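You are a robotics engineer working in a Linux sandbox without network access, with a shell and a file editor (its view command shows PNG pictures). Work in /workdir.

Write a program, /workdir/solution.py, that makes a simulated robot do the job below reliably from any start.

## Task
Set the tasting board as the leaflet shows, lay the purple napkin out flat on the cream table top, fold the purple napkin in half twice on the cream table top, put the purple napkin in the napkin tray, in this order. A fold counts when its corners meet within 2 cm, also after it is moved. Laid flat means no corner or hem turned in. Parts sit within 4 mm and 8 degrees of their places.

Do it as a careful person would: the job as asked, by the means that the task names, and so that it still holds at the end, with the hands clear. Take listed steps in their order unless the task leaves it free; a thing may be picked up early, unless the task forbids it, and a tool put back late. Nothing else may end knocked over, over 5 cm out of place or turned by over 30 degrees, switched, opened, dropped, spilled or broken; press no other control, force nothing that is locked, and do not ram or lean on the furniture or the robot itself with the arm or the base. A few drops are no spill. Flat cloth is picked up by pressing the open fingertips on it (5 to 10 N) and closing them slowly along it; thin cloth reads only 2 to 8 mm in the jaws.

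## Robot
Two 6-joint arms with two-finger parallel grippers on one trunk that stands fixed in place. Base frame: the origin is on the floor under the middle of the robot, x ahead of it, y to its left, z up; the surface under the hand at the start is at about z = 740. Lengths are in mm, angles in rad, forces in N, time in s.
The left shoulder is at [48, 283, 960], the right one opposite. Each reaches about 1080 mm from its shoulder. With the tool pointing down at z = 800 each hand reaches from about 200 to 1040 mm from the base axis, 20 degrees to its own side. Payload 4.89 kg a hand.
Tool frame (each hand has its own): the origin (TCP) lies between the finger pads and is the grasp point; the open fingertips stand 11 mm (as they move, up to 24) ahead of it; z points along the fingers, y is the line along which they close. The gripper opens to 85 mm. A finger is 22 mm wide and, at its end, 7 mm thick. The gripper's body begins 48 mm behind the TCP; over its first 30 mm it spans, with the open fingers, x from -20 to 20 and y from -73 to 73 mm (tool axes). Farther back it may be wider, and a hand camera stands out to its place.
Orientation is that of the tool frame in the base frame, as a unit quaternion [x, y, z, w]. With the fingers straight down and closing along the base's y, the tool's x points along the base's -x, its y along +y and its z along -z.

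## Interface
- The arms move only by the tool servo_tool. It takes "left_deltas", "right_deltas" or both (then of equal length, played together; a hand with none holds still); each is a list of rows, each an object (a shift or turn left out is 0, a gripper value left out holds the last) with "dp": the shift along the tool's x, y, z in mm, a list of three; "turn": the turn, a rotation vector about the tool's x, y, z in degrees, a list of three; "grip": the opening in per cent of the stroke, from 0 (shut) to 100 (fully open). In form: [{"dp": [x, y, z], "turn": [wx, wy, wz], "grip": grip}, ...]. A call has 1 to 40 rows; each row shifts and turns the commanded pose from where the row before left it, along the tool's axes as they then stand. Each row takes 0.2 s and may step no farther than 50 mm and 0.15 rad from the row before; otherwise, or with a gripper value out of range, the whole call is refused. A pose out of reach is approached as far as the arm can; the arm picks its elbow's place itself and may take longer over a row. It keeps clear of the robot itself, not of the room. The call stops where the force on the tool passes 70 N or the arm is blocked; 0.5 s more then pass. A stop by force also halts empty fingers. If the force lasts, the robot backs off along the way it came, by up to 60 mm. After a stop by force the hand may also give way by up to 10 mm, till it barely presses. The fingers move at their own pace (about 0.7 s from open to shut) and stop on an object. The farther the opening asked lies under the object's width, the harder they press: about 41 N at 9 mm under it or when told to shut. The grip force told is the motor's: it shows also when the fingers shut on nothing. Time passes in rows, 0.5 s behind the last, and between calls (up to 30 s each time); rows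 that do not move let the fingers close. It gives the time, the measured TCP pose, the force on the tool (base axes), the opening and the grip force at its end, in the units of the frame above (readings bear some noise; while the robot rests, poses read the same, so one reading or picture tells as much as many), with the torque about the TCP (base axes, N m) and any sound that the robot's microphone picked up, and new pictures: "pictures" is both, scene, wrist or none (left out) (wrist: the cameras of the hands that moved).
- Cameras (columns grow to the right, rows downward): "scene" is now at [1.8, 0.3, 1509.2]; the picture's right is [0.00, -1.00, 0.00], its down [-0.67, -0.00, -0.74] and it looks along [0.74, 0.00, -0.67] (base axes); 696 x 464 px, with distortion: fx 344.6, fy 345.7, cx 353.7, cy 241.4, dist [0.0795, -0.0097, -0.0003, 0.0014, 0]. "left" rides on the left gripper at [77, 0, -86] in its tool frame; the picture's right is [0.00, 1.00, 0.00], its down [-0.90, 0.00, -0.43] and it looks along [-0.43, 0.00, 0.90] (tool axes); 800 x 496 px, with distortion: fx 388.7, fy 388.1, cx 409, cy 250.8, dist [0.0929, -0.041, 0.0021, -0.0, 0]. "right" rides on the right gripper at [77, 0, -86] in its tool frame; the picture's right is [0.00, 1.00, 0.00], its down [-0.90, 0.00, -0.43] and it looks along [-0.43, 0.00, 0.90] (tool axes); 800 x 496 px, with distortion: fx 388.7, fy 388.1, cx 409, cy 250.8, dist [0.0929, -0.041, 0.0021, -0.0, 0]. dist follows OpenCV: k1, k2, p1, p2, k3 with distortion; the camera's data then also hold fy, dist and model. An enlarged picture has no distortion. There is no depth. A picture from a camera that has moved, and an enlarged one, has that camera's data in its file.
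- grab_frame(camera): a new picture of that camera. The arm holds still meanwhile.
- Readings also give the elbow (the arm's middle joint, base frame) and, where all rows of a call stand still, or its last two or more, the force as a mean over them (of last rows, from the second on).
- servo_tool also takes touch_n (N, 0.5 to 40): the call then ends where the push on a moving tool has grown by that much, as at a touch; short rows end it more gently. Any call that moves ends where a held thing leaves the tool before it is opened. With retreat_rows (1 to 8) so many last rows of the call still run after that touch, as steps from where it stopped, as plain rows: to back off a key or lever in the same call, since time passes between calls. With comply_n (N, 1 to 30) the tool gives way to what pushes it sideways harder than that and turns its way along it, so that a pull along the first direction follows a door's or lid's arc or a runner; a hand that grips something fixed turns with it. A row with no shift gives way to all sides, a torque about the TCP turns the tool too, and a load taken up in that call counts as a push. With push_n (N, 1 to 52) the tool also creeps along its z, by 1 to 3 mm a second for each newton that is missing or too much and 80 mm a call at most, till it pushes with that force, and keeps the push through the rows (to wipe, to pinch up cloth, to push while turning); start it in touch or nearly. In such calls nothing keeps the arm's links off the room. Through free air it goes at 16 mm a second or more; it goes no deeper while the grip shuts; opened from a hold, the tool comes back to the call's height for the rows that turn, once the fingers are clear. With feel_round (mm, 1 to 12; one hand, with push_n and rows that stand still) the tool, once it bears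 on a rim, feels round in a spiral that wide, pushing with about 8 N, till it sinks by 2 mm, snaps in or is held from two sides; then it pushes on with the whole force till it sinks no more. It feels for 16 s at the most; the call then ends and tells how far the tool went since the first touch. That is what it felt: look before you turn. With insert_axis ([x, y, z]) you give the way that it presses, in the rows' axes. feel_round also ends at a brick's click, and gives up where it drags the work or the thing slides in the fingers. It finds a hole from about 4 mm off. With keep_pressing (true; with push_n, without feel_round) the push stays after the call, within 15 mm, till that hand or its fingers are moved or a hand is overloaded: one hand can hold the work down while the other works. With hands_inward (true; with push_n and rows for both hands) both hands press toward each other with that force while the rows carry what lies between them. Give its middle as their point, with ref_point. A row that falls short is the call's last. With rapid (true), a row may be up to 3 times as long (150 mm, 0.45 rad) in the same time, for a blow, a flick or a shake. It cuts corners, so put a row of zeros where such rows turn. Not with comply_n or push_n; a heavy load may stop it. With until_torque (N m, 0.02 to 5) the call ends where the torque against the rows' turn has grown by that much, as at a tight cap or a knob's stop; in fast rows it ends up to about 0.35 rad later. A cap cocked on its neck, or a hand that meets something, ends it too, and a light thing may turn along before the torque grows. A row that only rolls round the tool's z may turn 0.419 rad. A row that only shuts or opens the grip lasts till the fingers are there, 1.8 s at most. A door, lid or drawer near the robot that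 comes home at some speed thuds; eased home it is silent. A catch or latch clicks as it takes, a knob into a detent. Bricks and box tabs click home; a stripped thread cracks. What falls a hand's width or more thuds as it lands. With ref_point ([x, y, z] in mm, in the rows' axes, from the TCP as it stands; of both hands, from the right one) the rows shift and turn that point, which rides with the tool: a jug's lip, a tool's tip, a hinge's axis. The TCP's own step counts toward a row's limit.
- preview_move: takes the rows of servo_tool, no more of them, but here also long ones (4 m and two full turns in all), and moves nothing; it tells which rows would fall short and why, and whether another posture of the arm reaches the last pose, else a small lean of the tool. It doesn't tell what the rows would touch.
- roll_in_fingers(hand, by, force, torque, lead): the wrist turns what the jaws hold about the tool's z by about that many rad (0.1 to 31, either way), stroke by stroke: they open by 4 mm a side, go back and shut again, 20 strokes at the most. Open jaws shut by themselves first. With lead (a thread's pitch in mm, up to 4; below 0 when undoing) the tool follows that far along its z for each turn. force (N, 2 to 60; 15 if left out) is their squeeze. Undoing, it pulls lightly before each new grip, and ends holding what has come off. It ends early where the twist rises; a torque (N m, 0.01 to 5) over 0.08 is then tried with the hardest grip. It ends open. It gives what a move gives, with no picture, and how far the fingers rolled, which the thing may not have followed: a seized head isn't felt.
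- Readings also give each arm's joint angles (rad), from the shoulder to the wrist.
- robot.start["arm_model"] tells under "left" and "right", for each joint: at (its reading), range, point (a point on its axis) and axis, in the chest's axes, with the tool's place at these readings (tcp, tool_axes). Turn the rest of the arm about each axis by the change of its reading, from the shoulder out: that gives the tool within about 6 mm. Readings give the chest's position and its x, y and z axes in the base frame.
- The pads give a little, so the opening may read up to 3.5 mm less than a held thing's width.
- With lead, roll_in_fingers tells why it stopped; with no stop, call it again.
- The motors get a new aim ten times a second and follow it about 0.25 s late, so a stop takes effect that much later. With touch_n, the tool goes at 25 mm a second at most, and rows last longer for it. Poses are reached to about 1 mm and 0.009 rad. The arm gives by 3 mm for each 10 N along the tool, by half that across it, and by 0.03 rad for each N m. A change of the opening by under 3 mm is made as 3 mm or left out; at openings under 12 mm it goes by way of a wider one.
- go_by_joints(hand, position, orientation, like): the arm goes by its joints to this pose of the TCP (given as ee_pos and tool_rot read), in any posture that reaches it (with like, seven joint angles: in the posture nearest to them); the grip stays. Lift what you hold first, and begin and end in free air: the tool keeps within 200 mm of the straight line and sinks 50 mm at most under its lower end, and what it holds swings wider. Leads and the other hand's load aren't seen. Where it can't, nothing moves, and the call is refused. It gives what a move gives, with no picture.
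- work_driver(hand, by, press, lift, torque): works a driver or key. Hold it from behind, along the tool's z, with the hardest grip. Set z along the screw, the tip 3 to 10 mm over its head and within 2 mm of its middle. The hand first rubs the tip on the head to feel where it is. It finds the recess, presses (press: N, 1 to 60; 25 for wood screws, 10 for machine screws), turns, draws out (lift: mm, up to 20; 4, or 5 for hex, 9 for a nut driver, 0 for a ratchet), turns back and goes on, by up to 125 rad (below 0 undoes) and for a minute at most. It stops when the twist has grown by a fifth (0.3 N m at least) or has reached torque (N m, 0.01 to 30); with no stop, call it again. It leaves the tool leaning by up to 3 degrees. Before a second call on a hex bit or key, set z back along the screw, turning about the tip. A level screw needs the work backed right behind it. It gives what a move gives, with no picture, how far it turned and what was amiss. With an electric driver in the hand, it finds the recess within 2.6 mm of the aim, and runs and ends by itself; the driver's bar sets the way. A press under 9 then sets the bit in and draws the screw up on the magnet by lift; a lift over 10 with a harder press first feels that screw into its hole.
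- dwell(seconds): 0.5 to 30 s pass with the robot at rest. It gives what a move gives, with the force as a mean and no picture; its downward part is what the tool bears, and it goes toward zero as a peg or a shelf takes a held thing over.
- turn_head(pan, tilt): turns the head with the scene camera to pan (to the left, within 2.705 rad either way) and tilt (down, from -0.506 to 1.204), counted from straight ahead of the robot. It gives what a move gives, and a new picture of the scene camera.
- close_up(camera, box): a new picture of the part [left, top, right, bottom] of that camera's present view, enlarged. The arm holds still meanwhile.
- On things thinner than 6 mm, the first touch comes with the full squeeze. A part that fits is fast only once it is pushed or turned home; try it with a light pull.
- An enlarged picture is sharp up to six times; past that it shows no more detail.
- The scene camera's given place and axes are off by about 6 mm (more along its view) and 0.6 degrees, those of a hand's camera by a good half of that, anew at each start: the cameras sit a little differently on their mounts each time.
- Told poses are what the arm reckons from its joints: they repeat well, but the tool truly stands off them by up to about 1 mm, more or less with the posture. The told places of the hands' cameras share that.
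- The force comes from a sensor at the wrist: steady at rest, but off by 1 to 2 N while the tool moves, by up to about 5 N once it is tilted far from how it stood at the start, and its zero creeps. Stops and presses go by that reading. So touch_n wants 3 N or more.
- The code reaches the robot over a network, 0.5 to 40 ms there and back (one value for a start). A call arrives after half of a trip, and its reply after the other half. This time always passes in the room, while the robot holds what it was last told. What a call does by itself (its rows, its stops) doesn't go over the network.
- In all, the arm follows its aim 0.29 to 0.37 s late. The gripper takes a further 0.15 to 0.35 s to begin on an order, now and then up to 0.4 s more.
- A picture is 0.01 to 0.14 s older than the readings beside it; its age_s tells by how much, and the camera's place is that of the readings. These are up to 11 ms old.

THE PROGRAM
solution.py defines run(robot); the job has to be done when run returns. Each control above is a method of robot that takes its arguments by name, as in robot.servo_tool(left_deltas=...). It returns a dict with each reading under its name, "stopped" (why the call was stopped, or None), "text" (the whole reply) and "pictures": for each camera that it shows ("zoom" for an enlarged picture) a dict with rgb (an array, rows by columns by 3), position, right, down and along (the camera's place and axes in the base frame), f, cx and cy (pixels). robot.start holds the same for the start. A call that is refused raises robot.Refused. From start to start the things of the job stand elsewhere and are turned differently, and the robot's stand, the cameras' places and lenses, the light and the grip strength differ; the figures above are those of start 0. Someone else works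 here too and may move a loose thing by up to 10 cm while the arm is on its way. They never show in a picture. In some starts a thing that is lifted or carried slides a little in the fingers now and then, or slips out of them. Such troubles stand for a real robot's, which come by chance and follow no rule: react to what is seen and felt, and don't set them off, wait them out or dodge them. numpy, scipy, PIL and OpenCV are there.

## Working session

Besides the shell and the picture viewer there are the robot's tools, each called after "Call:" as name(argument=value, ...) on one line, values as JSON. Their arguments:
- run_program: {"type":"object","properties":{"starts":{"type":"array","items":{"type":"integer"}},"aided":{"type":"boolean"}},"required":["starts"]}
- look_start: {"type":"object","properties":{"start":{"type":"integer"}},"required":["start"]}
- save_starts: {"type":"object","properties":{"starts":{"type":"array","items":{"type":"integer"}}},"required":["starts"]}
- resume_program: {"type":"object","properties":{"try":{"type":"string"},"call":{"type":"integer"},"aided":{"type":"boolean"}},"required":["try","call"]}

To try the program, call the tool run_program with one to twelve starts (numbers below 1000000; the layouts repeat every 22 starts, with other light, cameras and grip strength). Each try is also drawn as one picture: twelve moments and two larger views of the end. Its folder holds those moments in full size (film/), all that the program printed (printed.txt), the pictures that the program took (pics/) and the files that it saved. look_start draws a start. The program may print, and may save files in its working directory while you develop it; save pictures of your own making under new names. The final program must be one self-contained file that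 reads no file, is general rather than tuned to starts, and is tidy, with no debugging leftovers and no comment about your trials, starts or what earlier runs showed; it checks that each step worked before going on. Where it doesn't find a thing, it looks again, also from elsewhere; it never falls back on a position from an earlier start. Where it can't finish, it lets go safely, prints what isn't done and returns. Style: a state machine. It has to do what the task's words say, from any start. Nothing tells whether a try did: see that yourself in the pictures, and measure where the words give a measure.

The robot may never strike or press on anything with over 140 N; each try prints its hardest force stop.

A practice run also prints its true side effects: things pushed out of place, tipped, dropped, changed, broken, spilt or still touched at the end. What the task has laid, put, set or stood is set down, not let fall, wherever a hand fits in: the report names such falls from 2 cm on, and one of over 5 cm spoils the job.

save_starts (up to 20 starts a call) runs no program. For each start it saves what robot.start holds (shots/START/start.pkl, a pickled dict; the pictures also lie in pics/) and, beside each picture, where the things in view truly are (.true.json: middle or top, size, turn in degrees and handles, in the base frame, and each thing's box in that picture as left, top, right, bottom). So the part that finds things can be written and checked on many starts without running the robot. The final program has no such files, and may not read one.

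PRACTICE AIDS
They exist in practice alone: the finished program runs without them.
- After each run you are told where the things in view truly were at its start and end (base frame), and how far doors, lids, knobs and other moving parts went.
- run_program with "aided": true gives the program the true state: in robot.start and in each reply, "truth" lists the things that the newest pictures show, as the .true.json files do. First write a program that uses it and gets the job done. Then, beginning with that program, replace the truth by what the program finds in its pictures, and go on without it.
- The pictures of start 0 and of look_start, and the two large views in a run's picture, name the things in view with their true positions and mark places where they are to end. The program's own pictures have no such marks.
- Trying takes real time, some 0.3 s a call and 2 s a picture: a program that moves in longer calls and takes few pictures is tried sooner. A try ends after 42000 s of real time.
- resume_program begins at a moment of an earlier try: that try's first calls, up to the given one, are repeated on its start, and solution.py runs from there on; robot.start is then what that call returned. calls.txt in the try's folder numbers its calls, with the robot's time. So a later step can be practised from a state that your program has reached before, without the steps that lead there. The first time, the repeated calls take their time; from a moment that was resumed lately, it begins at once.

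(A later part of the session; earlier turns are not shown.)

```bash
cd /workdir; cat src/b_see.py src/c_find.py
```

```text
# ------------------------------------------------------------------ seeing

HUES = {"purple": (28, 75, 0.2), "blue": (100, 150, 0.35), "green": (-158, -108, 0.24),
        "yellow": (-97, -72, 0.45), "wood": (-68, -41, 0.25), "brown": (-44, -14, 0.18),
        "red": (-22, 8, 0.55)}            # hue from, hue to, least saturation
CELL = 4.0
GRID = np.stack(np.meshgrid(np.arange(500, 1200, CELL), np.arange(-860, 860, CELL), indexing="ij"), -1)
Fit = namedtuple("Fit", "pose support count")


class View:
    """A picture with its camera. Colours are taken relative to the cream table top."""

    def __init__(self, picture, shift=0.0):
        self.origin = np.array(picture["position"], float) + shift
        self.axes = np.array([picture["right"], picture["down"], picture["along"]], float)
        self.focal = np.array([picture["f"], picture.get("fy", picture["f"])], float)
        self.middle = np.array([picture["cx"], picture["cy"]], float)
        self.lens = np.array(picture.get("dist", np.zeros(5)), float)
        raw = np.asarray(picture["rgb"], np.float32)
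        self.rgb = cv2.GaussianBlur(raw / self.cream(raw), (0, 0), 0.7)
        red, green, blue = cv2.split(np.log(self.rgb + 0.02))
        self.hue = np.degrees(np.arctan2(blue - green, red - green))
        self.saturation = np.hypot(blue - green, red - green)
        self.light, self.peak = self.rgb.min(2), self.rgb.max(2)
        self.hidden = self.robot_parts()

    def robot_parts(self):
        """Mask of what is dark grey and reaches into the picture from its border."""
        grey = np.uint8((self.peak < 0.42) & (self.saturation < 0.24))
        _, labels = cv2.connectedComponents(cv2.morphologyEx(grey, cv2.MORPH_OPEN, np.ones((7, 7))))
        border = np.r_[labels[0], labels[-1], labels[:, 0], labels[:, -1]]
        parts = cv2.dilate(np.uint8(np.isin(labels, border[border > 0])), np.ones((9, 9)))
        return parts | cv2.dilate(parts, np.ones((31, 31))) & (self.saturation < 0.4) & (self.peak < 0.72) & (self.hue > 70)

    @staticmethod
    def cream(raw):
        pixels = raw[::3, ::3].reshape(-1, 3) + 1
        red, green, blue = pixels.T
        pale = pixels[(green > 90) & (abs(red / green - 1.1) < 0.14) & (abs(blue / green - 0.86) < 0.14)]
        if len(pale) < 200:
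            return np.float32([210, 195, 165])
        low, high = np.percentile(pale[:, 1], [40, 80])
        return np.median(pale[(pale[:, 1] >= low) & (pale[:, 1] <= high)], 0)

    def pixels(self, points):
        seen = (np.asarray(points, float) - self.origin) @ self.axes.T
        x, y = (np.clip(seen[..., i] / np.maximum(seen[..., 2], 1), -1.7, 1.7) for i in (0, 1))
        k1, k2, p1, p2, k3 = self.lens
        r2 = np.minimum(x * x + y * y, 3)
        gain = 1 + k1 * r2 + k2 * r2 ** 2 + k3 * r2 ** 3
        return self.middle + self.focal * np.stack([x * gain + 2 * p1 * x * y + p2 * (r2 + 2 * x * x),
                                                    y * gain + 2 * p2 * x * y + p1 * (r2 + 2 * y * y)], -1)

    def rays(self, pixels):
        bent = (np.asarray(pixels, float).reshape(-1, 1, 2) - self.middle) / self.focal
        return unit(raised(cv2.undistortPoints(bent, np.eye(3), self.lens).reshape(-1, 2), 1.0) @ self.axes)

    def points(self, pixels, z):
        """Where the rays through these pixels reach the height z."""
        rays = self.rays(pixels)
        return self.origin + rays * ((z - self.origin[2]) / rays[:, 2])[:, None]

    @staticmethod
    def read(image, pixels, outside=0.0):
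        """Values of an image at a 2-D array of pixel places."""
        return cv2.remap(np.float32(image), np.float32(pixels), None, cv2.INTER_LINEAR, borderValue=outside)

    def visible(self, pixels):
        return self.read(self.hidden, pixels, 1.0) < 0.01

    def hide(self, points):
        """Leave the outline of these 3-D points out of all later searches."""
        hull = cv2.convexHull(np.int32(self.pixels(points)))
        cv2.fillConvexPoly(self.hidden, hull, 1)
        cv2.polylines(self.hidden, [hull], True, 1, 7)

    def mask(self, name):
        if name == "cream":
            return (self.saturation < 0.17) & (self.light > 0.55)
        low, high, least = HUES[name]
        found = (self.hue > low) & (self.hue < high) & (self.saturation > least)
        if name == "red":
            return found & ((self.peak > 0.5) | (self.saturation > 1))
        if name == "blue":
            return found & (self.light < 0.5)
        return found & (self.peak < 0.62) if name == "brown" else found

    def shows(self, name, points, slack):
        """The share of these 3-D points that have the colour within so many mm of them."""
        size = 2 * int(slack * self.focal[0] / length(points.mean(0) - self.origin)) + 1
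        pixels = self.pixels(points)[None]
        visible = self.visible(pixels)
        return self.read(cv2.dilate(np.uint8(self.mask(name)), np.ones((size, size))), pixels)[visible].sum() / max(visible.sum(), 1)


def evidence(views, name, points, miss=-1):
    """For a 2-D array of 3-D points: 1 where the views show the colour, miss where not, 0 unseen."""
    votes = seen = 0.0
    for view in views:
        pixels = view.pixels(points)
        visible = view.visible(pixels)
        votes = votes + visible * (miss + (1 - miss) * view.read(view.mask(name), pixels))
        seen = seen + visible
    return np.float32(votes / np.maximum(seen, 1))


def best_match(chart, size, yaws, margin=16):
    """Score and pose of the rectangle that the chart's evidence fills best and exceeds least."""
    half = int(length(np.array(size)) / 2 + margin) // int(CELL) + 1
    cells = CELL * np.moveaxis(np.mgrid[-half:half + 1, -half:half + 1], 0, -1)
    matches = []
    for yaw in yaws:
        away = gap(cells, np.array([0, 0, yaw]), size)
        inside, around = away < 0, (away > 4) & (away < 4 + margin)
        kernel = np.float32(inside / inside.sum() - 0.5 * around / around.sum())
        score = cv2.filter2D(chart, -1, kernel, borderType=cv2.BORDER_CONSTANT)
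        matches.append((score.max(), np.r_[GRID.reshape(-1, 2)[score.argmax()], yaw]))
    return max(matches, key=lambda match: match[0])


def edge_offsets(view, points, tangents, span):
    """Search across an outline for the step from dark inside to light outside.

    Gives the outline's normals in the picture, the offsets of the steps in pixels, the pixels
    per mm, which points are in view and which of them have a step.
    """
    pixels = view.pixels(points)
    normals = unit(view.pixels(points + tangents) - pixels)[:, ::-1] * [1, -1]
    scale = view.focal[0] / np.maximum((points - view.origin) @ view.axes[2], 1)
    far = int(min(span * scale.max(), 40)) + 4
    steps = np.arange(-far, far + 0.1, 0.5)
    lines = pixels[:, None] + steps[:, None] * normals[:, None]
    profile = view.read(view.light, lines)
    rise = (profile[:, 4:] - profile[:, :-4]) * view.visible(lines[:, 2:-2])
    steps = steps[2:-2]
    near = np.exp(-0.5 * (steps / (span * scale[:, None] + 1)) ** 2)
    rows, best = np.arange(len(points)), np.clip((rise * near).argmax(1), 1, len(steps) - 2)
    before, peak, after = (rise[rows, best + i] for i in (-1, 0, 1))
    offsets = steps[best] + np.clip(0.25 * (after - before) / np.maximum(2 * peak - before - after, 1e-6), -1, 1)
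    visible = view.visible(pixels[None])[0]
    return normals, offsets, scale, visible, visible & (peak > 0.035)


def silhouette(view, shape, step):
    """Points and tangents along the edges that bound a convex 3-D shape in a view."""
    seen = (shape - view.origin) @ view.axes.T
    hull = shape[cv2.convexHull(np.float32(1000 * seen[:, :2] / np.maximum(seen[:, 2:], 1)),
                                returnPoints=False).ravel()]
    points, tangents = [], []
    for a, b in zip(hull, np.roll(hull, -1, 0)):
        count = int(length(b - a) / step) + 1
        points.append(a + (b - a) * (np.arange(count)[:, None] + 0.5) / count)
        tangents.append(np.tile(unit(b - a), (count, 1)))
    return np.vstack(points), np.vstack(tangents)


def fit(views, shapes, pose, spans=(12, 8, 4, 2, 1.5), free=(1, 1, 0, 1), step=4.0):
    """Move a thing, made of convex shapes darker than their surround, onto its edges in the views.

    free tells which of x, y, z and yaw may change; a change of z comes back as a fourth value.
    """
    state, free = np.array([pose[0], pose[1], 0, pose[2]], float), np.array(free, bool)
    support = count = 0
    for span in spans:
        slopes, misses, count = [], [], 0
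        for view in views:
            parts = [silhouette(view, placed(shape, state[[0, 1, 3]]) + [0, 0, state[2]], step) for shape in shapes]
            points, tangents = (np.vstack(part) for part in zip(*parts))
            normals, offsets, scale, visible, found = edge_offsets(view, points, tangents, span)
            swing = np.radians(1) * raised(turned(points[:, :2] - state[:2], 90), 0)
            moves = [view.pixels(points + move) - view.pixels(points) for move in (*np.eye(3), swing)]
            slopes.append(((np.stack(moves, 1) * normals[:, None]).sum(-1) / scale[:, None])[found])
            misses.append((offsets / scale)[found])
            count += visible.sum()
        slopes, misses, change = np.vstack(slopes)[:, free], np.concatenate(misses), np.zeros(free.sum())
        for tolerance in np.geomspace(span, span / 4, 6):
            weighted = slopes.T / (1 + ((misses - slopes @ change) / tolerance) ** 2) ** 2
            change = np.linalg.solve(weighted @ slopes + 0.3 * np.eye(len(change)), weighted @ misses)
        state[free] += change
        support = (abs(misses - slopes @ change) < (1.2 if len(views) == 1 else 3.5)).sum() / max(count, 1)
    return Fit(state[[0, 1, 3, 2]] if free[2] else state[[0, 1, 3]], support, count)


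# ------------------------------------------------------------------ finding the rigid things

BOARD_SHAPES = [prism(rectangle(BOARD_SIZE), TABLE, BOARD_TOP),
                *(raised(circle(22.5, (u, WELL_LINE)), BOARD_TOP) for u in SEATS),
                *(raised(rectangle(SLOT_SIZE, (u, SLOT_LINE)), BOARD_TOP) for u in SEATS)]
HOLDER_SHAPE = prism(rectangle(HOLDER_SIZE), TABLE, HOLDER_FLOOR)
TRAY_SHAPE = prism(rectangle(TRAY_SIZE), TABLE, TRAY_TOP)
FINGERTIP = {"near": 9.8, "far": -10.7, "ahead": 8.9}      # the edges that the hand camera sees, in tool axes


def cup_rim(foot):
    return raised(circle(CUP_RADIUS), foot + CUP_HEIGHT)


def cup_shape(foot=TABLE):
    return np.vstack([raised(circle(19), foot), cup_rim(foot)])


def sign_shape(foot):
    return prism(rectangle(SIGN_SIZE), foot + 8, foot + SIGN_HEIGHT)


def mount_error(views, tool, rotation, opening):
    """How far a hand camera sits off its told place, in tool axes, from where it sees the open fingers.

    tool and rotation are the tool's place and orientation at the last view.
    """
    light = cv2.resize(np.max([view.light for view in views], 0), None, fx=3, fy=3, interpolation=cv2.INTER_CUBIC)
    _, labels = cv2.connectedComponents(cv2.morphologyEx(np.uint8(light < 0.6), cv2.MORPH_OPEN, np.ones((9, 9))))
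    fingers = np.uint8(np.isin(labels, labels[-1][labels[-1] > 0]))
    rows, columns = np.nonzero(cv2.morphologyEx(fingers, cv2.MORPH_GRADIENT, np.ones((3, 3))))
    rays = rotation.inv().apply(views[-1].rays((np.c_[columns, rows] - 1) / 3))
    rays = rays[rays[:, 0] > -1.02 * rays[:, 2]]
    slopes, sums = [], []
    for side in (1, -1):
        x, y, z = rays[side * rays[:, 1] > 0].T
        if len(x) < 200:
            return None
        top, tip, flank = (np.median(v[v < np.percentile(v, 0.5) + 0.005]) for v in (-x / z, side * y / z, -side * y / x))
        slopes += [[1, 0, top], [0, side, -tip], [flank, side, 0]]
        sums += [FINGERTIP["near"] + top * FINGERTIP["ahead"], opening / 2 - tip * FINGERTIP["ahead"],
                 opening / 2 + flank * FINGERTIP["far"]]
    place = np.linalg.lstsq(np.array(slopes), np.array(sums), rcond=None)[0]
    error = place - rotation.inv().apply(views[-1].origin - tool)
    return error if abs(np.array(slopes) @ place - sums).max() < 1.0 and length(error) < 28 else None


def find_table(views):
    """Pose of the table top, with its long side across."""
    chart = evidence(views, "cream", raised(GRID, TABLE))
    xs, ys = GRID[:, 0, 0], GRID[0, :, 1]
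    front = xs[np.argmax(np.cumsum(0.3 - chart[:50, abs(ys) < 400].mean(1)))] + CELL / 2
    band = chart[(xs > front + 8) & (xs < front + 300)].mean(0)
    half = int(TABLE_SIZE[1] / 2 / CELL)
    ends = np.r_[[-1] * 4, [1] * 4, np.zeros(2 * half - 7), [1] * 4, [-1] * 4]
    return np.array([front + TABLE_SIZE[0] / 2, ys[np.correlate(band, ends, "same").argmax()], 0])


def table_chart(views, name, z, table, miss=-1):
    return evidence(views, name, raised(GRID, z), miss) * (gap(GRID, table - [18, 0, 0], TABLE_SIZE) < -8)


def fit_board(views, pose, spans=(12, 8, 4, 2, 1.5)):
    """Pose of the board near the given one. A single view may misjudge its distance, so that is left free."""
    found = fit(views, BOARD_SHAPES, pose, spans)
    pose = found.pose
    if len(views) == 1:
        found = fit(views, BOARD_SHAPES, pose, (4, 2, 1.5), (1, 1, 1, 1))
        sight = views[0].axes[2]
        pose = found.pose[:3] - np.r_[sight[:2] / sight[2] * found.pose[3], 0]
    log('board',found,pose) #DBG
    return pose if found.support > 0.45 and found.count > 80 else None


def find_board(views, table, holder):
    chart = np.max([table_chart(views, name, BOARD_TOP - 8, table) for name in ("wood", *COLOURS)], 0)
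    if holder is not None:
        chart[gap(GRID, holder, HOLDER_SIZE) < 0] *= 0.3
    score, pose = best_match(chart, BOARD_SIZE, range(0, 180, 4))
    log('boardscore',score) #DBG
    if score < 0.4:
        return None
    pose = fit(views, BOARD_SHAPES[:1], pose).pose
    return fit_board(views, max((fit(views, BOARD_SHAPES, pose + [0, 0, turn], (4, 2)) for turn in (0, 180)),
                                key=lambda found: found.support).pose, (4, 2, 1.5))


def find_tray(views, table):
    score, pose = best_match(table_chart(views, "brown", TRAY_TOP - 8, table), TRAY_SIZE, range(0, 90, 4))
    log('trayscore',score) #DBG
    return fit(views, [TRAY_SHAPE], pose).pose if score > 0.5 else None


def fit_holder(views, pose):
    found = fit(views, [HOLDER_SHAPE], pose)
    log('holder',found) #DBG
    return found.pose if found.support > 0.35 and found.count > 30 else None


def find_holder(views, table, board):
    chart = table_chart(views, "wood", HOLDER_FLOOR, table)
    for colour in COLOURS:
        chart[table_chart(views, colour, HOLDER_FLOOR, table) > -0.5] = 0
    if board is not None:
        chart[gap(GRID, board, BOARD_SIZE) < 14] = 0
    score, pose = best_match(chart, HOLDER_SIZE, range(-180, 0, 3))
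    return fit_holder(views, pose) if score > 0.4 else None


def sign_score(views, colour, pose, foot, shifts):
    """How well the views show a sign standing at the pose, for each shift along its face."""
    u = np.arange(-30, 30.1, 2)
    places = placed(np.outer(np.add.outer(shifts, u), AHEAD), pose)
    chart = evidence(views, colour, np.stack([raised(places, foot + z) for z in (22, 28, 34, 57, 58.5)]))
    weights = np.where(abs(u) < 19, 1 / 19, np.where(abs(u) > 23, -0.5 / 8, 0))
    return np.minimum(*(part.mean(0).reshape(len(shifts), -1) @ weights for part in (chart[:3], chart[3:])))


def find_sign(views, colour, holder):
    """Pose of the sign of this colour as it stands in the holder."""
    shifts = np.arange(-110, 111, 2.0)
    score = sign_score(views, colour, holder, HOLDER_FLOOR, shifts)
    log('signscore',colour,score.max()) #DBG
    if score.max() < 0.1:
        return None
    pose = np.r_[placed(shifts[score.argmax()] * AHEAD, holder), holder[2]]
    pose = fit(views, [sign_shape(HOLDER_FLOOR)], pose, (4, 2, 1.5), (1, 1, 0, 0), 2).pose
    return np.r_[placed(local(pose, holder) * AHEAD, holder), holder[2]]


def way_to_slot(view, slot, foot):
    """The shift that takes a sign, whose foot hovers just over the board, over the slot beside it.

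    Both are seen at their ends toward the camera: the slot by the seams that continue its sides.
    """
    frame = np.r_[slot[:2], nearest(slot[2], heading(view.origin - foot))]
    us, vs = np.arange(-4, 34, 0.1), np.arange(-16, 16, 0.1)
    patch = view.read(view.rgb, view.pixels(raised(placed(np.stack(np.meshgrid(us, vs, indexing="ij"), -1), frame), BOARD_TOP)))
    light = np.log(patch.mean(2) + 0.02)
    seams = gaussian_filter1d(light[us > 26].mean(0), 4, order=2)
    slot_v = vs[np.argmax(np.where(abs(vs) < 3.2, np.roll(seams, 35) + np.roll(seams, -35), -1))]
    steps = gaussian_filter1d(light[:, abs(vs - slot_v) < 2].mean(1), 3, order=1)
    slot_u = us[np.argmax(np.where(abs(us - SLOT_SIZE[0] / 2) < 5, steps, -1))]

    chroma = patch / patch.sum(2, keepdims=True)
    beside = abs(vs - local(foot, frame)[1])
    wood, paint = (np.median(chroma[rows][:, beside < 1.5], (0, 1)) for rows in (us > 31, us < -1))
    painted = np.clip((chroma - wood) @ unit(paint - wood) / length(paint - wood), 0, 1)
    sign_u = us[0] + 0.1 * (painted[:, beside < 1.5].mean(1) > 0.5).sum()
    end = gaussian_filter1d(painted[abs(us - sign_u + 3.5) < 2.5].mean(0), 3, order=1)
    sign_v = vs[np.argmax(np.where(beside < 2.5, np.roll(end, 25) - np.roll(end, -25), -1))]
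    log('slot',slot_u,slot_v,'sign',sign_u,sign_v-local(foot,frame)[1]) #DBG
    seen = view.pixels(raised(placed((sign_u, sign_v), frame), BOARD_TOP))
    return placed((slot_u - (SLOT_SIZE[0] - SIGN_SIZE[0]) / 2, slot_v), frame) - view.points(seen, foot[2])[0, :2]


def fit_cup(views, place, foot=TABLE, spans=(8, 4, 2, 1.5)):
    found = fit(views, [cup_rim(foot)], np.r_[place, 0], spans, (1, 1, 0, 0))
    log('cup',found) #DBG
    return found.pose[:2] if found.support > 0.3 and found.count > 10 else None


def find_cup(views, colour, table, taken=()):
    """Place of the cup of this colour, found by its rim; taken are the places of other cups."""
    chart = table_chart(views, colour, TABLE + CUP_HEIGHT, table, 0)
    for place in taken:
        chart[length(GRID - place) < 28] = 0
    radius = CELL * length(np.moveaxis(np.mgrid[-10:11, -10:11], 0, -1))
    rim, around = abs(radius - CUP_RADIUS + 2) < 3, abs(radius - CUP_RADIUS - 10) < 4
    score = cv2.filter2D(chart, -1, np.float32(rim / rim.sum() - 0.5 * around / around.sum()))
    log('cupscore',colour,score.max()) #DBG
    return fit_cup(views, GRID.reshape(-1, 2)[score.argmax()]) if score.max() > 0.15 else None


# ------------------------------------------------------------------ reading the leaflet

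def find_plan(view):
    """Corners (clockwise from top left) of the leaflet's drawing of the board from above."""
    paper = cv2.morphologyEx(np.uint8(view.mask("cream")), cv2.MORPH_CLOSE, np.ones((2, 2)))
    ink = cv2.morphologyEx(1 - paper, cv2.MORPH_OPEN, np.ones((5, 5)))
    plans = []
    for contour in cv2.findContours(ink, cv2.RETR_LIST, cv2.CHAIN_APPROX_NONE)[0]:
        x, y, width, height = cv2.boundingRect(contour)
        area, inner = cv2.contourArea(contour), np.s_[y:y + height, x:x + width]
        if (width > 40 and 2.3 < width / height < 6 and area > 0.85 * np.prod(cv2.minAreaRect(contour)[1])
                and view.mask("yellow")[inner].mean() > 0.01 and paper[inner].mean() < 0.35):
            points = contour[:, 0]
            plans.append((area, points[[np.argmax(points @ way) for way in ((-1, -1), (1, -1), (1, 1), (-1, 1))]]))
    return max(plans, key=lambda plan: plan[0])[1] if plans else None


def read_plan(view, corners):
    """The colours of the signs and of the cups, in the order of SEATS."""
    tints = [view.saturation * part for part in np.moveaxis(along(view.hue), -1, 0)]
    inks = along(np.array([np.mean(HUES[colour][:2]) for colour in COLOURS]))
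    bar = np.stack(np.meshgrid(np.arange(-16, 17, 2), np.arange(-1.5, 2)), -1).reshape(-1, 2)
    ring = np.vstack([circle(radius) for radius in (21.5, 22.5, 23.5)])

    def order(patch, line, way):
        to_picture = cv2.getPerspectiveTransform(np.float32(way * rectangle(BOARD_SIZE)[[1, 0, 3, 2]]), np.float32(corners))
        pixels = cv2.perspectiveTransform(np.float32([patch + (seat, line) for seat in SEATS]), to_picture)
        fits = np.stack([view.read(tint, pixels).mean(1) for tint in tints], 1) @ inks.T
        second, best = sorted((fits[range(len(SEATS)), choice].sum(), choice) for choice in permutations(range(len(SEATS))))[-2:]
        return best[0] - second[0], [COLOURS[i] for i in best[1]]

    way = max((1, -1), key=lambda way: order(bar, SLOT_LINE, way)[0])
    margins, orders = zip(order(bar, SLOT_LINE, way), order(ring, WELL_LINE, way))
    log("margins", margins) #DBG
    return orders if min(margins) > 0.1 else None
```

```bash
cd /workdir; ls runs | tail -20; for s in $(ls -d runs/*024*); do echo $s; ls $s; done | head -40
```

```text
023_start24
023_start271
023_start31
023_start41
023_start47
023_start70
023_start94
024_start0
024_start142
024_start168
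024_start191
024_start221
024_start24
024_start271
024_start31
024_start41
024_start47
024_start70
024_start94
025_start17
runs/024_start0
calls.txt
film
film.png
log.txt
pics
printed.txt
rec.pkl
solution.py
runs/024_start142
calls.txt
film
film.png
log.txt
pics
printed.txt
rec.pkl
solution.py
runs/024_start168
calls.txt
film
film.png
log.txt
pics
printed.txt
rec.pkl
solution.py
runs/024_start191
calls.txt
film
film.png
log.txt
pics
printed.txt
rec.pkl
solution.py
runs/024_start221
calls.txt
film
film.png
```

```bash
cd /workdir; awk '/STATE make_room/{p=1} p' runs/024_start94/log.txt | cut -c1-190 | head -150
```

```text
STATE make_room
LANE -30 [  0. -70.   0.]
 #243 t446.6 w1348 r[810.7, -264.8, 921.6] F[0.2, -0.4, 0.3] w85.0 g0 
 #244 t447.4 w1351 r[810.6, -265.2, 921.8] F[0.3, -0.3, 0.4] w85.0 g0 pictures 
holder Fit(pose=array([ 812. , -265.1, -102.5]), support=np.float64(0.974025974025974), count=np.int64(154))
 #245 t451.6 w1359 r[813.1, -265.1, 794.4] F[0.4, -0.6, 0.7] w36.3 g0 
 #246 t453.1 w1362 r[812.0, -265.3, 774.3] F[0.5, -0.9, 0.5] w36.3 g0 touch_n 
 #247 t454.4 w1366 r[811.9, -265.2, 774.3] F[0.7, -0.7, 0.4] w16.4 g36 
 #248 t456.3 w1373 r[811.6, -335.9, 774.5] F[0.8, 0.5, 0.7] w16.0 g35 
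 #249 t457.5 w1376 r[811.6, -335.7, 774.2] F[0.9, -0.3, 0.9] w36.3 g0 
 #250 t458.6 w1379 r[811.5, -335.7, 799.2] F[0.4, -0.3, 0.5] w36.3 g0 
 #251 t462.1 w1388 r[812.5, -336.4, 923.6] F[0.7, -0.5, 0.3] w85.0 g0 
 #252 t463.0 w1391 r[812.5, -336.5, 923.6] F[0.9, -0.3, 0.4] w85.0 g0 pictures 
holder Fit(pose=array([ 812.1, -336.2, -102.8]), support=np.float64(0.974025974025974), count=np.int64(154))
STATE make_room
LANE -30 [0. 0. 0.]
 #253 t466.1 w1399 r[559.9, -470.9, 1023.9] F[0.9, -0.1, 0.6] w85.0 g0 
 #254 t469.5 w1406 l[654.9, -29.3, 858.1] F[0.5, -0.1, -0.4] w85.0 g0 
 #255 t470.4 w1409 l[654.9, -29.1, 857.9] F[0.1, 0.1, -0.3] w85.0 g0 pictures 
FRONT 569.55
STATE inspect
 #256 t472.8 w1414 l[654.3, -30.0, 1124.5] F[0.7, 0.3, -0.7] w85.0 g0 r[559.8, -470.5, 1024.1] F[0.8, -0.5, 0.2] w85.0 g0 
 #257 t473.6 w1417 l[654.4, -30.0, 1124.2] F[0.4, 0.2, -0.7] w85.0 g0 pictures 
   NAP look [[879, 35, 742], [839, -47, 741], [695, -86, 742], [753, 86, 741]] 0.31 799.0
SHEET [155.8 195.4] [167.1 236.4] 39.14 58.47 hem [750.8  84.6] [694.6 -84.5] 250
STATE straighten_hem
 #258 t479.1 w1428 l[741.5, 76.4, 805.0] F[0.5, -0.2, -0.1] w16.4 g0 r[694.0, -70.5, 805.3] F[0.3, -0.6, 1.1] w15.6 g0 
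 #259 t480.3 w1437 l[741.0, 76.6, 774.7] F[0.3, 0.2, -0.2] w16.4 g0 r[694.3, -72.1, 774.2] F[0.7, -0.7, 0.3] w15.6 g0 
 #260 t481.8 w1451 l[742.0, 76.4, 766.4] F[-1.6, 1.5, 14.2] w16.8 g1 r[694.1, -72.1, 765.5] F[-1.0, 0.8, 10.5] w16.0 g1 push_n 
 #261 t487.4 w1496 l[605.9, 110.7, 765.4] F[2.4, 0.2, 8.7] w16.0 g1 r[606.8, -170.5, 765.2] F[2.2, 0.3, 10.1] w16.0 g1 push_n 
 #262 t488.9 w1502 l[605.2, 111.0, 823.5] F[-0.1, -0.4, -0.6] w15.6 g0 r[605.3, -170.5, 824.4] F[0.1, 0.0, -0.3] w15.6 g0 
STATE inspect
 #263 t493.0 w1510 l[655.2, -31.1, 1123.0] F[0.2, 0.3, -0.8] w85.0 g0 r[561.2, -469.3, 1024.4] F[0.4, 0.4, 0.2] w85.0 g0 
 #264 t493.9 w1514 l[655.3, -30.7, 1123.0] F[0.3, 0.2, -0.7] w85.0 g0 pictures 
   NAP look [[868, 37, 741], [819, -82, 741], [601, -157, 743], [603, 126, 742]] 0.65 781.0
SHEET [274.5 268. ] [157.4 284.8] 20.11 29.51 hem [602.8 122.8] [ 601.7 -157.2] 283
STATE lay_out
 #265 t498.6 w1523 l[644.7, 95.2, 804.2] F[-0.2, 0.2, -0.4] w16.0 g0 r[649.0, -131.1, 803.2] F[0.3, -0.3, 0.4] w15.6 g0 
 #266 t499.9 w1528 l[644.9, 96.0, 774.3] F[0.2, -0.2, -0.3] w16.0 g0 r[647.7, -130.4, 774.5] F[0.3, -0.4, 0.5] w15.6 g0 
 #267 t501.4 w1536 l[644.8, 95.9, 765.6] F[-1.7, 1.0, 10.3] w16.0 g0 r[647.8, -130.4, 765.6] F[-0.5, -0.5, 7.3] w15.6 g0 push_n 
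 #268 t503.3 w1549 l[594.4, 81.6, 765.6] F[2.7, 0.5, 9.7] w16.0 g1 r[595.7, -142.4, 765.5] F[1.8, 0.5, 8.5] w15.6 g0 push_n 
 #269 t504.8 w1556 l[593.5, 81.6, 823.6] F[0.2, -0.1, -0.6] w16.0 g0 r[593.8, -142.2, 824.5] F[0.1, 0.2, 0.3] w15.6 g0 
 #270 t507.9 w1563 l[545.6, 89.8, 878.9] F[-3.7, 2.9, 3.0] w40.2 g0 r[546.9, -150.3, 878.8] F[-1.0, 0.0, 0.7] w40.6 g0 
 #271 t509.7 w1568 l[540.7, 89.9, 735.8] F[-3.3, 2.9, 2.8] w40.2 g0 r[540.8, -150.6, 735.3] F[-1.7, 0.5, 0.9] w40.6 g0 
 #272 t510.8 w1574 l[553.0, 89.8, 735.6] F[-3.5, 2.9, 3.0] w40.2 g0 r[553.0, -149.8, 736.7] F[-1.3, 0.4, 1.2] w40.6 g0 
 #273 t512.6 w1584 l[550.2, 90.1, 745.1] F[-3.1, 3.4, 2.5] w32.0 g0 r[549.8, -149.7, 744.7] F[-1.1, 0.5, 0.8] w32.4 g0 
 #274 t513.7 w1592 l[548.8, 89.7, 750.0] F[-3.3, 2.9, 2.8] w21.8 g0 r[548.8, -149.5, 749.7] F[-0.8, 0.5, 0.2] w21.4 g0 
 #275 t514.8 w1599 l[546.6, 90.4, 755.7] F[-3.3, 2.8, 2.3] w14.0 g0 r[546.5, -150.4, 755.6] F[-1.0, 0.2, 0.7] w13.7 g0 
 #276 t516.4 w1612 l[544.5, 89.6, 754.3] F[-3.3, 3.2, 2.9] w1.6 g36 r[545.6, -150.2, 754.5] F[-0.9, 0.3, 0.8] w1.6 g36 
 #277 grab_frame scene
   NAP scooped [[830, 91, 741], [782, -123, 741], [551, -167, 752], [546, 107, 754]] 0.76 771.0
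 #278 t521.5 w1667 l[525.3, 89.9, 904.0] F[0.0, -0.2, -0.3] w1.6 g36 r[524.3, -149.6, 904.4] F[0.7, -0.5, 0.8] w1.6 g36 
 #279 grab_frame scene
   NAP lay [[527, 120, 613], [514, -156, 612], [524, -166, 898], [526, 107, 901]] 0.11 904.0
 #280 t526.9 w1731 l[856.0, 90.0, 770.8] F[0.3, -0.4, -1.1] w1.6 g36 r[856.5, -150.3, 772.5] F[-1.0, -0.3, 6.2] w1.6 g36 
 #281 grab_frame scene
   NAP lay [[584, 120, 741], [591, -170, 751], [855, -167, 766], [856, 107, 768]] 0.93 770.0
 #282 t528.4 w1743 l[864.6, 89.5, 772.4] F[0.9, -0.6, -0.6] w21.4 g0 r[863.5, -150.4, 771.9] F[0.2, 0.0, -0.4] w21.4 g0 
 #283 t531.0 w1755 l[880.0, 91.2, 846.0] F[0.3, -0.1, -0.6] w21.4 g0 r[882.9, -150.1, 847.4] F[0.8, -0.4, 0.1] w21.4 g0 
STATE inspect
 #284 t534.9 w1763 l[655.1, -29.7, 1124.9] F[0.0, 0.0, -0.8] w85.0 g0 r[558.1, -469.2, 1024.4] F[0.5, -0.4, 0.3] w85.0 g0 
 #285 t535.8 w1766 l[655.2, -29.6, 1125.0] F[0.4, -0.1, -0.2] w85.0 g0 pictures 
   NAP look [[590, 122, 741], [594, -169, 751], [878, -174, 741], [881, 110, 741]] 0.97 751.0
SHEET [289.9 294.3] [283.1 292.9] 7.71 7.63 hem [590.9 119.4] [ 595.3 -171. ] 294
STATE fold_once
EDGE [-41.9  -1.4] 1.04
 #286 t540.6 w1777 l[681.6, 65.4, 796.0] F[0.3, 0.0, 0.1] w70.6 g0 r[678.0, -123.3, 796.0] F[0.6, -0.2, 0.6] w69.8 g0 
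 #287 t541.9 w1780 l[682.4, 65.6, 766.4] F[0.2, 0.0, -0.1] w70.6 g0 r[679.1, -124.4, 766.1] F[0.7, -0.1, 0.6] w69.8 g0 
 #288 t544.2 w1794 l[682.9, 64.9, 757.2] F[-0.5, -0.5, 12.1] w71.0 g4 r[679.5, -124.1, 757.4] F[-0.2, -1.0, 9.9] w71.0 g3 push_n 
 #289 t545.9 w1807 l[636.8, 63.4, 757.2] F[2.1, -0.5, 7.7] w70.6 g3 r[637.6, -127.2, 757.0] F[2.8, -0.5, 9.6] w71.4 g3 push_n 
 #290 t547.0 w1814 l[636.3, 63.8, 795.6] F[0.4, 0.2, -0.7] w69.4 g0 r[636.7, -127.2, 795.9] F[0.3, -0.2, -0.2] w69.8 g0 stopped in row 3 (left hand): the held thing left the tool; the comman
 #291 t548.5 w1821 l[636.3, 63.9, 855.7] F[0.0, 0.1, -0.6] w69.4 g0 r[636.1, -127.4, 855.8] F[0.6, -0.7, 0.6] w69.8 g0 
 #292 t552.4 w1829 l[654.6, -30.3, 1123.9] F[0.3, -0.1, -0.6] w85.0 g0 r[559.2, -469.9, 1023.7] F[0.6, 0.6, 0.1] w85.0 g0 
 #293 t553.2 w1832 l[654.6, -30.3, 1123.8] F[0.3, -0.2, -0.3] w85.0 g0 pictures 
   NAP look [[552, 116, 720], [550, -172, 737], [838, -173, 741], [835, 113, 741]] 0.94 745.0
EDGE [1.2 0.2] -0.35
 #294 t559.2 w1845 l[545.0, 99.0, 878.0] F[-3.4, 2.6, 3.5] w38.2 g0 r[545.9, -159.8, 878.4] F[-0.4, -0.1, 0.8] w37.4 g0 
 #295 t561.1 w1850 l[540.0, 98.4, 734.6] F[-3.3, 2.7, 3.0] w38.2 g0 r[539.9, -161.2, 734.9] F[-1.6, 0.3, 0.8] w37.4 g0 
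 #296 t562.2 w1856 l[551.7, 98.6, 736.1] F[-3.5, 2.7, 3.1] w38.2 g0 r[551.9, -160.5, 736.1] F[-1.5, 0.1, 0.9] w37.4 g0 
 #297 t563.3 w1863 l[550.8, 98.5, 743.6] F[-3.2, 3.2, 2.7] w30.4 g0 r[549.7, -160.7, 743.8] F[-1.1, 0.2, -0.1] w30.8 g0 
 #298 t565.0 w1874 l[548.0, 98.2, 749.7] F[-3.7, 2.4, 3.2] w21.4 g0 r[548.8, -160.9, 749.7] F[-1.0, 0.6, 0.5] w20.7 g0 
 #299 t566.1 w1882 l[546.6, 98.2, 755.4] F[-3.6, 2.7, 2.9] w12.5 g3 r[546.2, -160.0, 755.4] F[-0.5, 0.4, 0.6] w13.7 g0 
 #300 t568.5 w1901 l[544.8, 98.0, 754.6] F[-3.3, 2.8, 2.8] w6.6 g29 r[545.1, -161.0, 754.4] F[-0.6, 0.4, 0.7] w1.6 g36 
 #301 grab_frame scene
   NAP scooped [[543, 111, 753], [551, -173, 751], [838, -173, 741], [831, 116, 741]] 0.96 756.0
 #302 t574.4 w1960 l[819.8, 90.0, 769.8] F[0.9, -0.8, -1.3] w6.2 g28 r[828.6, -161.4, 771.8] F[-0.3, -0.5, 5.4] w1.6 g36 
 #303 grab_frame scene
   NAP over [[820, 101, 772], [827, -173, 766], [849, -171, 741], [832, 115, 741]] 0.5 772.0
 #304 t575.9 w1974 l[827.9, 89.6, 771.8] F[0.8, -0.3, -1.5] w22.2 g0 r[836.0, -161.3, 771.4] F[0.1, -0.7, -0.5] w21.4 g0 
 #305 t578.6 w1985 l[841.6, 90.5, 844.6] F[1.1, -0.2, -1.4] w22.2 g0 r[850.2, -161.6, 847.2] F[0.9, -0.3, -0.5] w21.4 g0 
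 #306 t582.6 w1992 l[654.0, -31.0, 1123.8] F[0.4, 0.1, -0.7] w85.0 g0 r[560.4, -469.6, 1023.3] F[0.7, -0.6, 0.4] w85.0 g0 
 #307 t583.5 w1996 l[654.1, -30.9, 1123.7] F[0.6, 0.2, -0.3] w85.0 g0 pictures 
   NAP look [[841, 108, 741], [845, -174, 741], [850, -171, 741], [832, 116, 741]] 0.5 755.0
STRIP [146.6 142.3] [289.2 298.2] 7.14 8.98
STATE turn_strip
 #308 t587.9 w2003 l[770.3, 57.4, 795.8] F[0.4, 0.0, -0.2] w69.8 g0 r[777.4, -130.4, 797.9] F[0.3, -0.1, 0.9] w70.6 g0 
 #309 t589.2 w2007 l[769.0, 58.4, 765.6] F[0.3, -0.4, -0.3] w69.8 g0 r[777.7, -132.1, 764.5] F[0.8, -0.5, 0.2] w70.6 g0 
 #310 t590.7 w2017 l[769.4, 58.2, 757.8] F[-1.0, 1.4, 13.3] w71.4 g4 r[778.3, -132.0, 757.7] F[-0.7, -1.2, 10.3] w71.4 g3 push_n 
 #311 t595.6 w2071 l[827.3, -30.1, 757.8] F[0.9, 1.8, 8.1] w71.4 g2 r[638.6, -30.1, 757.5] F[0.8, -1.7, 9.1] w71.4 g2 push_n 
 #312 t596.6 w2079 l[826.9, -30.6, 795.0] F[-0.2, 0.0, -0.5] w69.8 g0 r[637.3, -30.0, 795.6] F[0.0, -0.4, 0.0] w70.6 g0 stopped in row 3 (left hand): the held thing left the tool; the comman
 #313 t598.1 w2081 l[826.7, -30.8, 855.3] F[0.4, 0.0, -0.2] w69.8 g0 r[637.1, -30.1, 855.6] F[0.2, -0.2, 0.2] w70.6 g0 
 #314 t599.4 w2084 l[825.6, -30.2, 945.1] F[0.1, -0.3, -0.1] w85.0 g0 r[637.2, -30.1, 964.1] F[0.2, -0.3, -0.1] w85.0 g0  left hand out of reach, approached as far as the arm can: row 3 (row
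 #315 t600.3 w2087 l[825.6, -30.2, 945.3] F[0.4, -0.1, -0.6] w85.0 g0 pictures 
   NAP look [[874, -103, 741], [593, -96, 741], [595, -101, 741], [882, -94, 741]] 0.5 754.0
TURNED [302.4 294.2] [147.6 142.7] 7.48 7.56
STATE fold_again
EDGE [-36.8  -8.2] -3.18
 #316 t602.9 w2093 l[828.9, -27.8, 796.5] F[0.7, 0.1, -0.2] w69.8 g0 r[637.8, -29.1, 795.7] F[0.2, -0.1, 0.2] w70.6 g0 
 #317 t604.2 w2095 l[828.4, -27.6, 765.9] F[0.2, -0.1, -0.3] w69.8 g0 r[638.9, -30.2, 766.3] F[0.6, -0.6, 0.9] w70.6 g0 
 #318 t605.7 w2106 l[828.6, -28.2, 757.7] F[-0.3, 0.4, 10.8] w71.4 g4 r[639.1, -30.0, 757.7] F[-0.4, -0.6, 6.5] w71.0 g1 push_n 
 #319 t607.4 w2123 l[790.2, -41.0, 757.7] F[2.2, 0.9, 7.9] w71.0 g3 r[600.8, -32.5, 757.5] F[3.1, -0.2, 9.2] w71.4 g2 push_n 
 #320 t608.4 w2130 l[789.1, -40.9, 795.3] F[0.0, 0.1, -0.3] w69.8 g0 r[599.3, -31.9, 796.9] F[0.6, -0.4, 0.0] w70.6 g0 stopped in row 3 (left hand): the held thing left the tool; the comman
 #321 t609.9 w2133 l[789.1, -40.9, 855.6] F[0.3, 0.0, -0.3] w69.8 g0 r[599.0, -32.1, 857.1] F[0.4, -0.5, -0.2] w70.6 g0 
 #322 t616.0 w2143 l[654.9, -30.7, 1123.4] F[0.7, 0.3, -0.1] w85.0 g0 r[560.2, -470.3, 1023.6] F[1.0, 0.1, 0.6] w85.0 g0 
 #323 t616.9 w2146 l[655.0, -30.7, 1123.2] F[0.6, 0.1, -0.1] w85.0 g0 pictures 
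   NAP look [[831, -118, 741], [551, -95, 735], [555, -101, 732], [840, -110, 741]] 0.5 754.0
EDGE [4.1 2.6] 1.21
 #324 t623.5 w2157 l[785.4, -39.6, 795.0] F[0.1, -0.4, 0.1] w69.8 g0 r[598.2, -31.5, 796.7] F[0.6, -0.4, 0.7] w70.6 g0 
 #325 t624.8 w2160 l[787.6, -41.8, 765.7] F[0.2, -0.2, -0.2] w69.8 g0 r[597.3, -32.5, 765.8] F[0.6, -0.1, 0.9] w70.6 g0 
 #326 t626.3 w2171 l[787.9, -42.2, 757.8] F[-1.7, 0.7, 10.0] w71.4 g3 r[597.3, -32.4, 757.7] F[-1.1, -0.1, 7.1] w71.0 g2 push_n 
 #327 t627.4 w2180 l[793.5, -35.8, 757.6] F[-0.8, -2.0, 7.9] w71.4 g2 r[603.3, -30.2, 757.5] F[-1.4, -0.6, 10.1] w71.4 g4 push_n 
 #328 t628.9 w2186 l[793.0, -35.0, 815.4] F[0.5, 0.1, -0.3] w69.8 g0 r[602.8, -30.3, 816.5] F[0.3, -0.2, 0.5] w70.6 g0 
 #329 t635.1 w2197 l[653.5, -29.6, 1122.7] F[0.6, -0.4, -0.4] w85.0 g0 r[560.8, -469.5, 1023.8] F[0.5, -0.2, 0.7] w85.0 g0 
 #330 t636.0 w2200 l[653.6, -29.5, 1122.6] F[0.6, -0.6, -0.1] w85.0 g0 pictures 
   NAP look [[839, -111, 741], [557, -94, 739], [559, -100, 738], [847, -103, 741]] 0.51 754.0
EDGE [-1.4 -1.3] 0.03
 #331 t641.8 w2211 l[546.3, 28.8, 879.7] F[-3.2, 2.5, 3.4] w41.7 g0 r[546.0, -86.0, 879.4] F[-1.4, -0.2, 0.9] w41.7 g0 
 #332 t643.2 w2215 l[511.1, 29.8, 809.2] F[-2.6, 2.6, 2.6] w41.7 g0 r[510.9, -87.1, 809.2] F[-0.7, 0.0, 0.7] w41.7 g0 stopped in row 5 (left hand): the arm was blocked (arm near the other 
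 #333 t646.7 w2225 l[550.3, 29.7, 743.2] F[-3.5, 2.7, 3.4] w41.7 g0 r[552.9, -87.2, 737.9] F[-0.9, 0.1, 0.4] w41.7 g0  left hand out of reach, approached as far as the arm can: row 14 (row 1
 #334 t647.8 w2231 l[550.3, 30.0, 744.7] F[-3.4, 2.9, 3.1] w33.5 g0 r[551.8, -86.4, 742.7] F[-1.0, -0.5, 0.5] w33.5 g0 
 #335 t649.5 w2243 l[548.7, 28.9, 750.4] F[-3.7, 2.6, 2.9] w22.6 g0 r[547.9, -86.5, 750.4] F[-1.0, -0.1, 0.5] w22.6 g0 
 #336 t650.6 w2252 l[546.6, 29.3, 755.1] F[-3.3, 2.9, 3.0] w13.7 g0 r[547.2, -87.2, 755.0] F[-0.8, 0.3, 0.9] w13.7 g0 
 #337 t652.3 w2269 l[545.4, 29.4, 754.6] F[-3.3, 2.8, 3.2] w2.0 g36 r[544.9, -86.3, 754.8] F[-0.8, 0.1, 0.6] w2.0 g36 
 #338 grab_frame scene
   NAP scooped [[839, -111, 741], [556, -94, 750], [559, -99, 748], [847, -103, 741]] 0.51 754.0
 #339 t658.6 w2344 l[837.6, 23.4, 773.6] F[0.6, -0.4, -0.8] w2.0 g35 r[831.1, -94.2, 774.1] F[1.4, -0.4, 0.7] w2.0 g36 
 #340 grab_frame scene
   NAP over [[847, -107, 741], [828, -102, 760], [827, -107, 759], [850, -103, 741]] 0.27 764.0
 #341 t660.1 w2357 l[844.4, 23.6, 776.1] F[0.3, -0.2, -0.8] w21.8 g0 r[839.1, -94.2, 775.3] F[0.4, -0.6, -0.3] w21.8 g0 
 #342 t662.8 w2365 l[857.3, 24.8, 848.6] F[0.1, 0.0, -0.7] w21.8 g0 r[851.6, -94.8, 849.8] F[0.8, -0.7, -0.3] w21.8 g0 
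 #343 t666.9 w2373 l[653.9, -31.0, 1123.0] F[0.4, -0.1, -0.7] w85.0 g0 r[559.0, -469.8, 1021.9] F[0.6, 0.3, 0.0] w85.0 g0 
 #344 t667.8 w2376 l[654.3, -30.7, 1123.1] F[0.3, 0.1, -0.6] w84.6 g0 pictures 
   NAP look [[848, -107, 741], [842, -103, 746], [838, -109, 747], [851, -103, 741]] 0.27 755.0
QUARTER [146.8 142.4] [149.8 150.4] 5.52 2.88
STATE stow
EDGE [-164.    -2.3] -0.16
 #345 t670.8 w2384 l[776.3, -31.1, 795.5] F[0.1, -0.7, -0.3] w69.8 g0 
 #346 t672.0 w2386 l[778.4, -32.2, 766.3] F[0.6, -0.1, -0.1] w69.8 g0 
 #347 t673.5 w2397 l[778.7, -32.7, 758.4] F[-2.6, 0.8, 12.0] w71.4 g3 push_n 
 #348 t677.2 w2466 l[612.6, -34.3, 758.4] F[2.6, 0.3, 9.8] w71.0 g3 push_n 
```

```bash
cd /workdir; for s in 0 142 168 191 221 24 271 31 41 47 70 94; do echo "== $s $(grep VAR runs/024_start$s/log.txt)"; awk '/STATE make_room/{p=1} p' runs/024_start$s/log.txt | grep -E '^(STATE (straighten|lay_out|draw_back|fold|turn|put_down|stow)|STRIP|QUARTER|STOWED|LANE)' | sed 's/STATE //' | cut -c1-60 | tr '\n' ';'; echo; done
```

```text
== 0 VAR {'open': 0, 'push': 9, 'inset': 28, 'sweep': 22, 'lead': 0}
LANE -170 [   0. -120.    0.];LANE -170 [0. 0. 0.];straighten_hem;straighten_hem;straighten_hem;draw_back;straighten_hem;lay_out;straighten_hem;lay_out;put_down;draw_back;straighten_hem;
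== 142 VAR {'open': 16, 'push': 9, 'inset': 28, 'sweep': 4, 'lead': 0}
LANE 135 [  0. -70.   0.];LANE 135 [0. 0. 0.];straighten_hem;straighten_hem;straighten_hem;lay_out;lay_out;fold_once;STRIP [145.3 147.4] [292.8 297.2] 5.42 3.66;turn_strip;fold_again;
== 168 VAR {'open': 0, 'push': 9, 'inset': 20, 'sweep': 22, 'lead': 0}
LANE -5 [0. 0. 0.];straighten_hem;straighten_hem;lay_out;straighten_hem;lay_out;fold_once;STRIP [159.  158.1] [297.  298.8] 6.28 4.29;turn_strip;fold_again;
== 191 VAR {'open': 0, 'push': 9, 'inset': 20, 'sweep': 4, 'lead': 0}
LANE -105 [ 60. -90.   0.];LANE -105 [0. 0. 0.];straighten_hem;lay_out;put_down;draw_back;draw_back;straighten_hem;lay_out;lay_out;lay_out;lay_out;lay_out;
== 221 VAR {'open': 16, 'push': 9, 'inset': 28, 'sweep': 22, 'lead': 0}
LANE 0 [0. 0. 0.];straighten_hem;lay_out;lay_out;fold_once;STRIP [141.4 140.6] [289.1 295.3] 3.01 6.34;turn_strip;fold_again;QUARTER [133.4 147.8] [147.  146.7] 3.25 7.55;stow;
== 24 VAR {'open': 16, 'push': 9, 'inset': 20, 'sweep': 4, 'lead': 0}
LANE 115 [0. 0. 0.];straighten_hem;lay_out;lay_out;put_down;draw_back;fold_once;STRIP [141.6 142.5] [284.8 297.8] 4.89 4.69;turn_strip;fold_again;
== 271 VAR {'open': 16, 'push': 9, 'inset': 28, 'sweep': 4, 'lead': 0}
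LANE 0 [0. 0. 0.];straighten_hem;straighten_hem;lay_out;straighten_hem;straighten_hem;straighten_hem;straighten_hem;lay_out;straighten_hem;straighten_hem;
== 31 VAR {'open': 16, 'push': 9, 'inset': 20, 'sweep': 4, 'lead': 0}
LANE -15 [  0. -20.   0.];LANE -15 [0. 0. 0.];straighten_hem;lay_out;fold_once;STRIP [142.7 143.2] [289.5 295.9] 5.2 7.41;turn_strip;fold_again;
== 41 VAR {'open': 16, 'push': 9, 'inset': 28, 'sweep': 4, 'lead': 0}
LANE 0 [0. 0. 0.];straighten_hem;lay_out;draw_back;lay_out;fold_once;STRIP [145.4 144.8] [288.7 298.6] 3.25 3.43;turn_strip;fold_again;
== 47 VAR {'open': 16, 'push': 9, 'inset': 20, 'sweep': 4, 'lead': 0}
LANE -5 [  0. -40.   0.];LANE -5 [0. 0. 0.];straighten_hem;lay_out;fold_once;STRIP [145.  147.1] [285.8 296.2] 4.76 7.95;turn_strip;fold_again;
== 70 VAR {'open': 16, 'push': 9, 'inset': 20, 'sweep': 4, 'lead': 0}
LANE -70 [ 60. -10.   0.];LANE -70 [0. 0. 0.];straighten_hem;lay_out;fold_once;STRIP [139.2 141.9] [291.1 293.7] 7.48 7.85;turn_strip;fold_again;QUARTER [145.9 141. ] [145.3 149.9] 3.21 2.38;stow;
== 94 VAR {'open': 16, 'push': 9, 'inset': 20, 'sweep': 4, 'lead': 0}
LANE -30 [  0. -70.   0.];LANE -30 [0. 0. 0.];straighten_hem;lay_out;fold_once;STRIP [146.6 142.3] [289.2 298.2] 7.14 8.98;turn_strip;fold_again;QUARTER [146.8 142.4] [149.8 150.4] 5.52 2.88;stow;STOWED [142.5 142.8] [150.4 152.8] 5.42 9.74 [-14.8  -3.5] -;
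```

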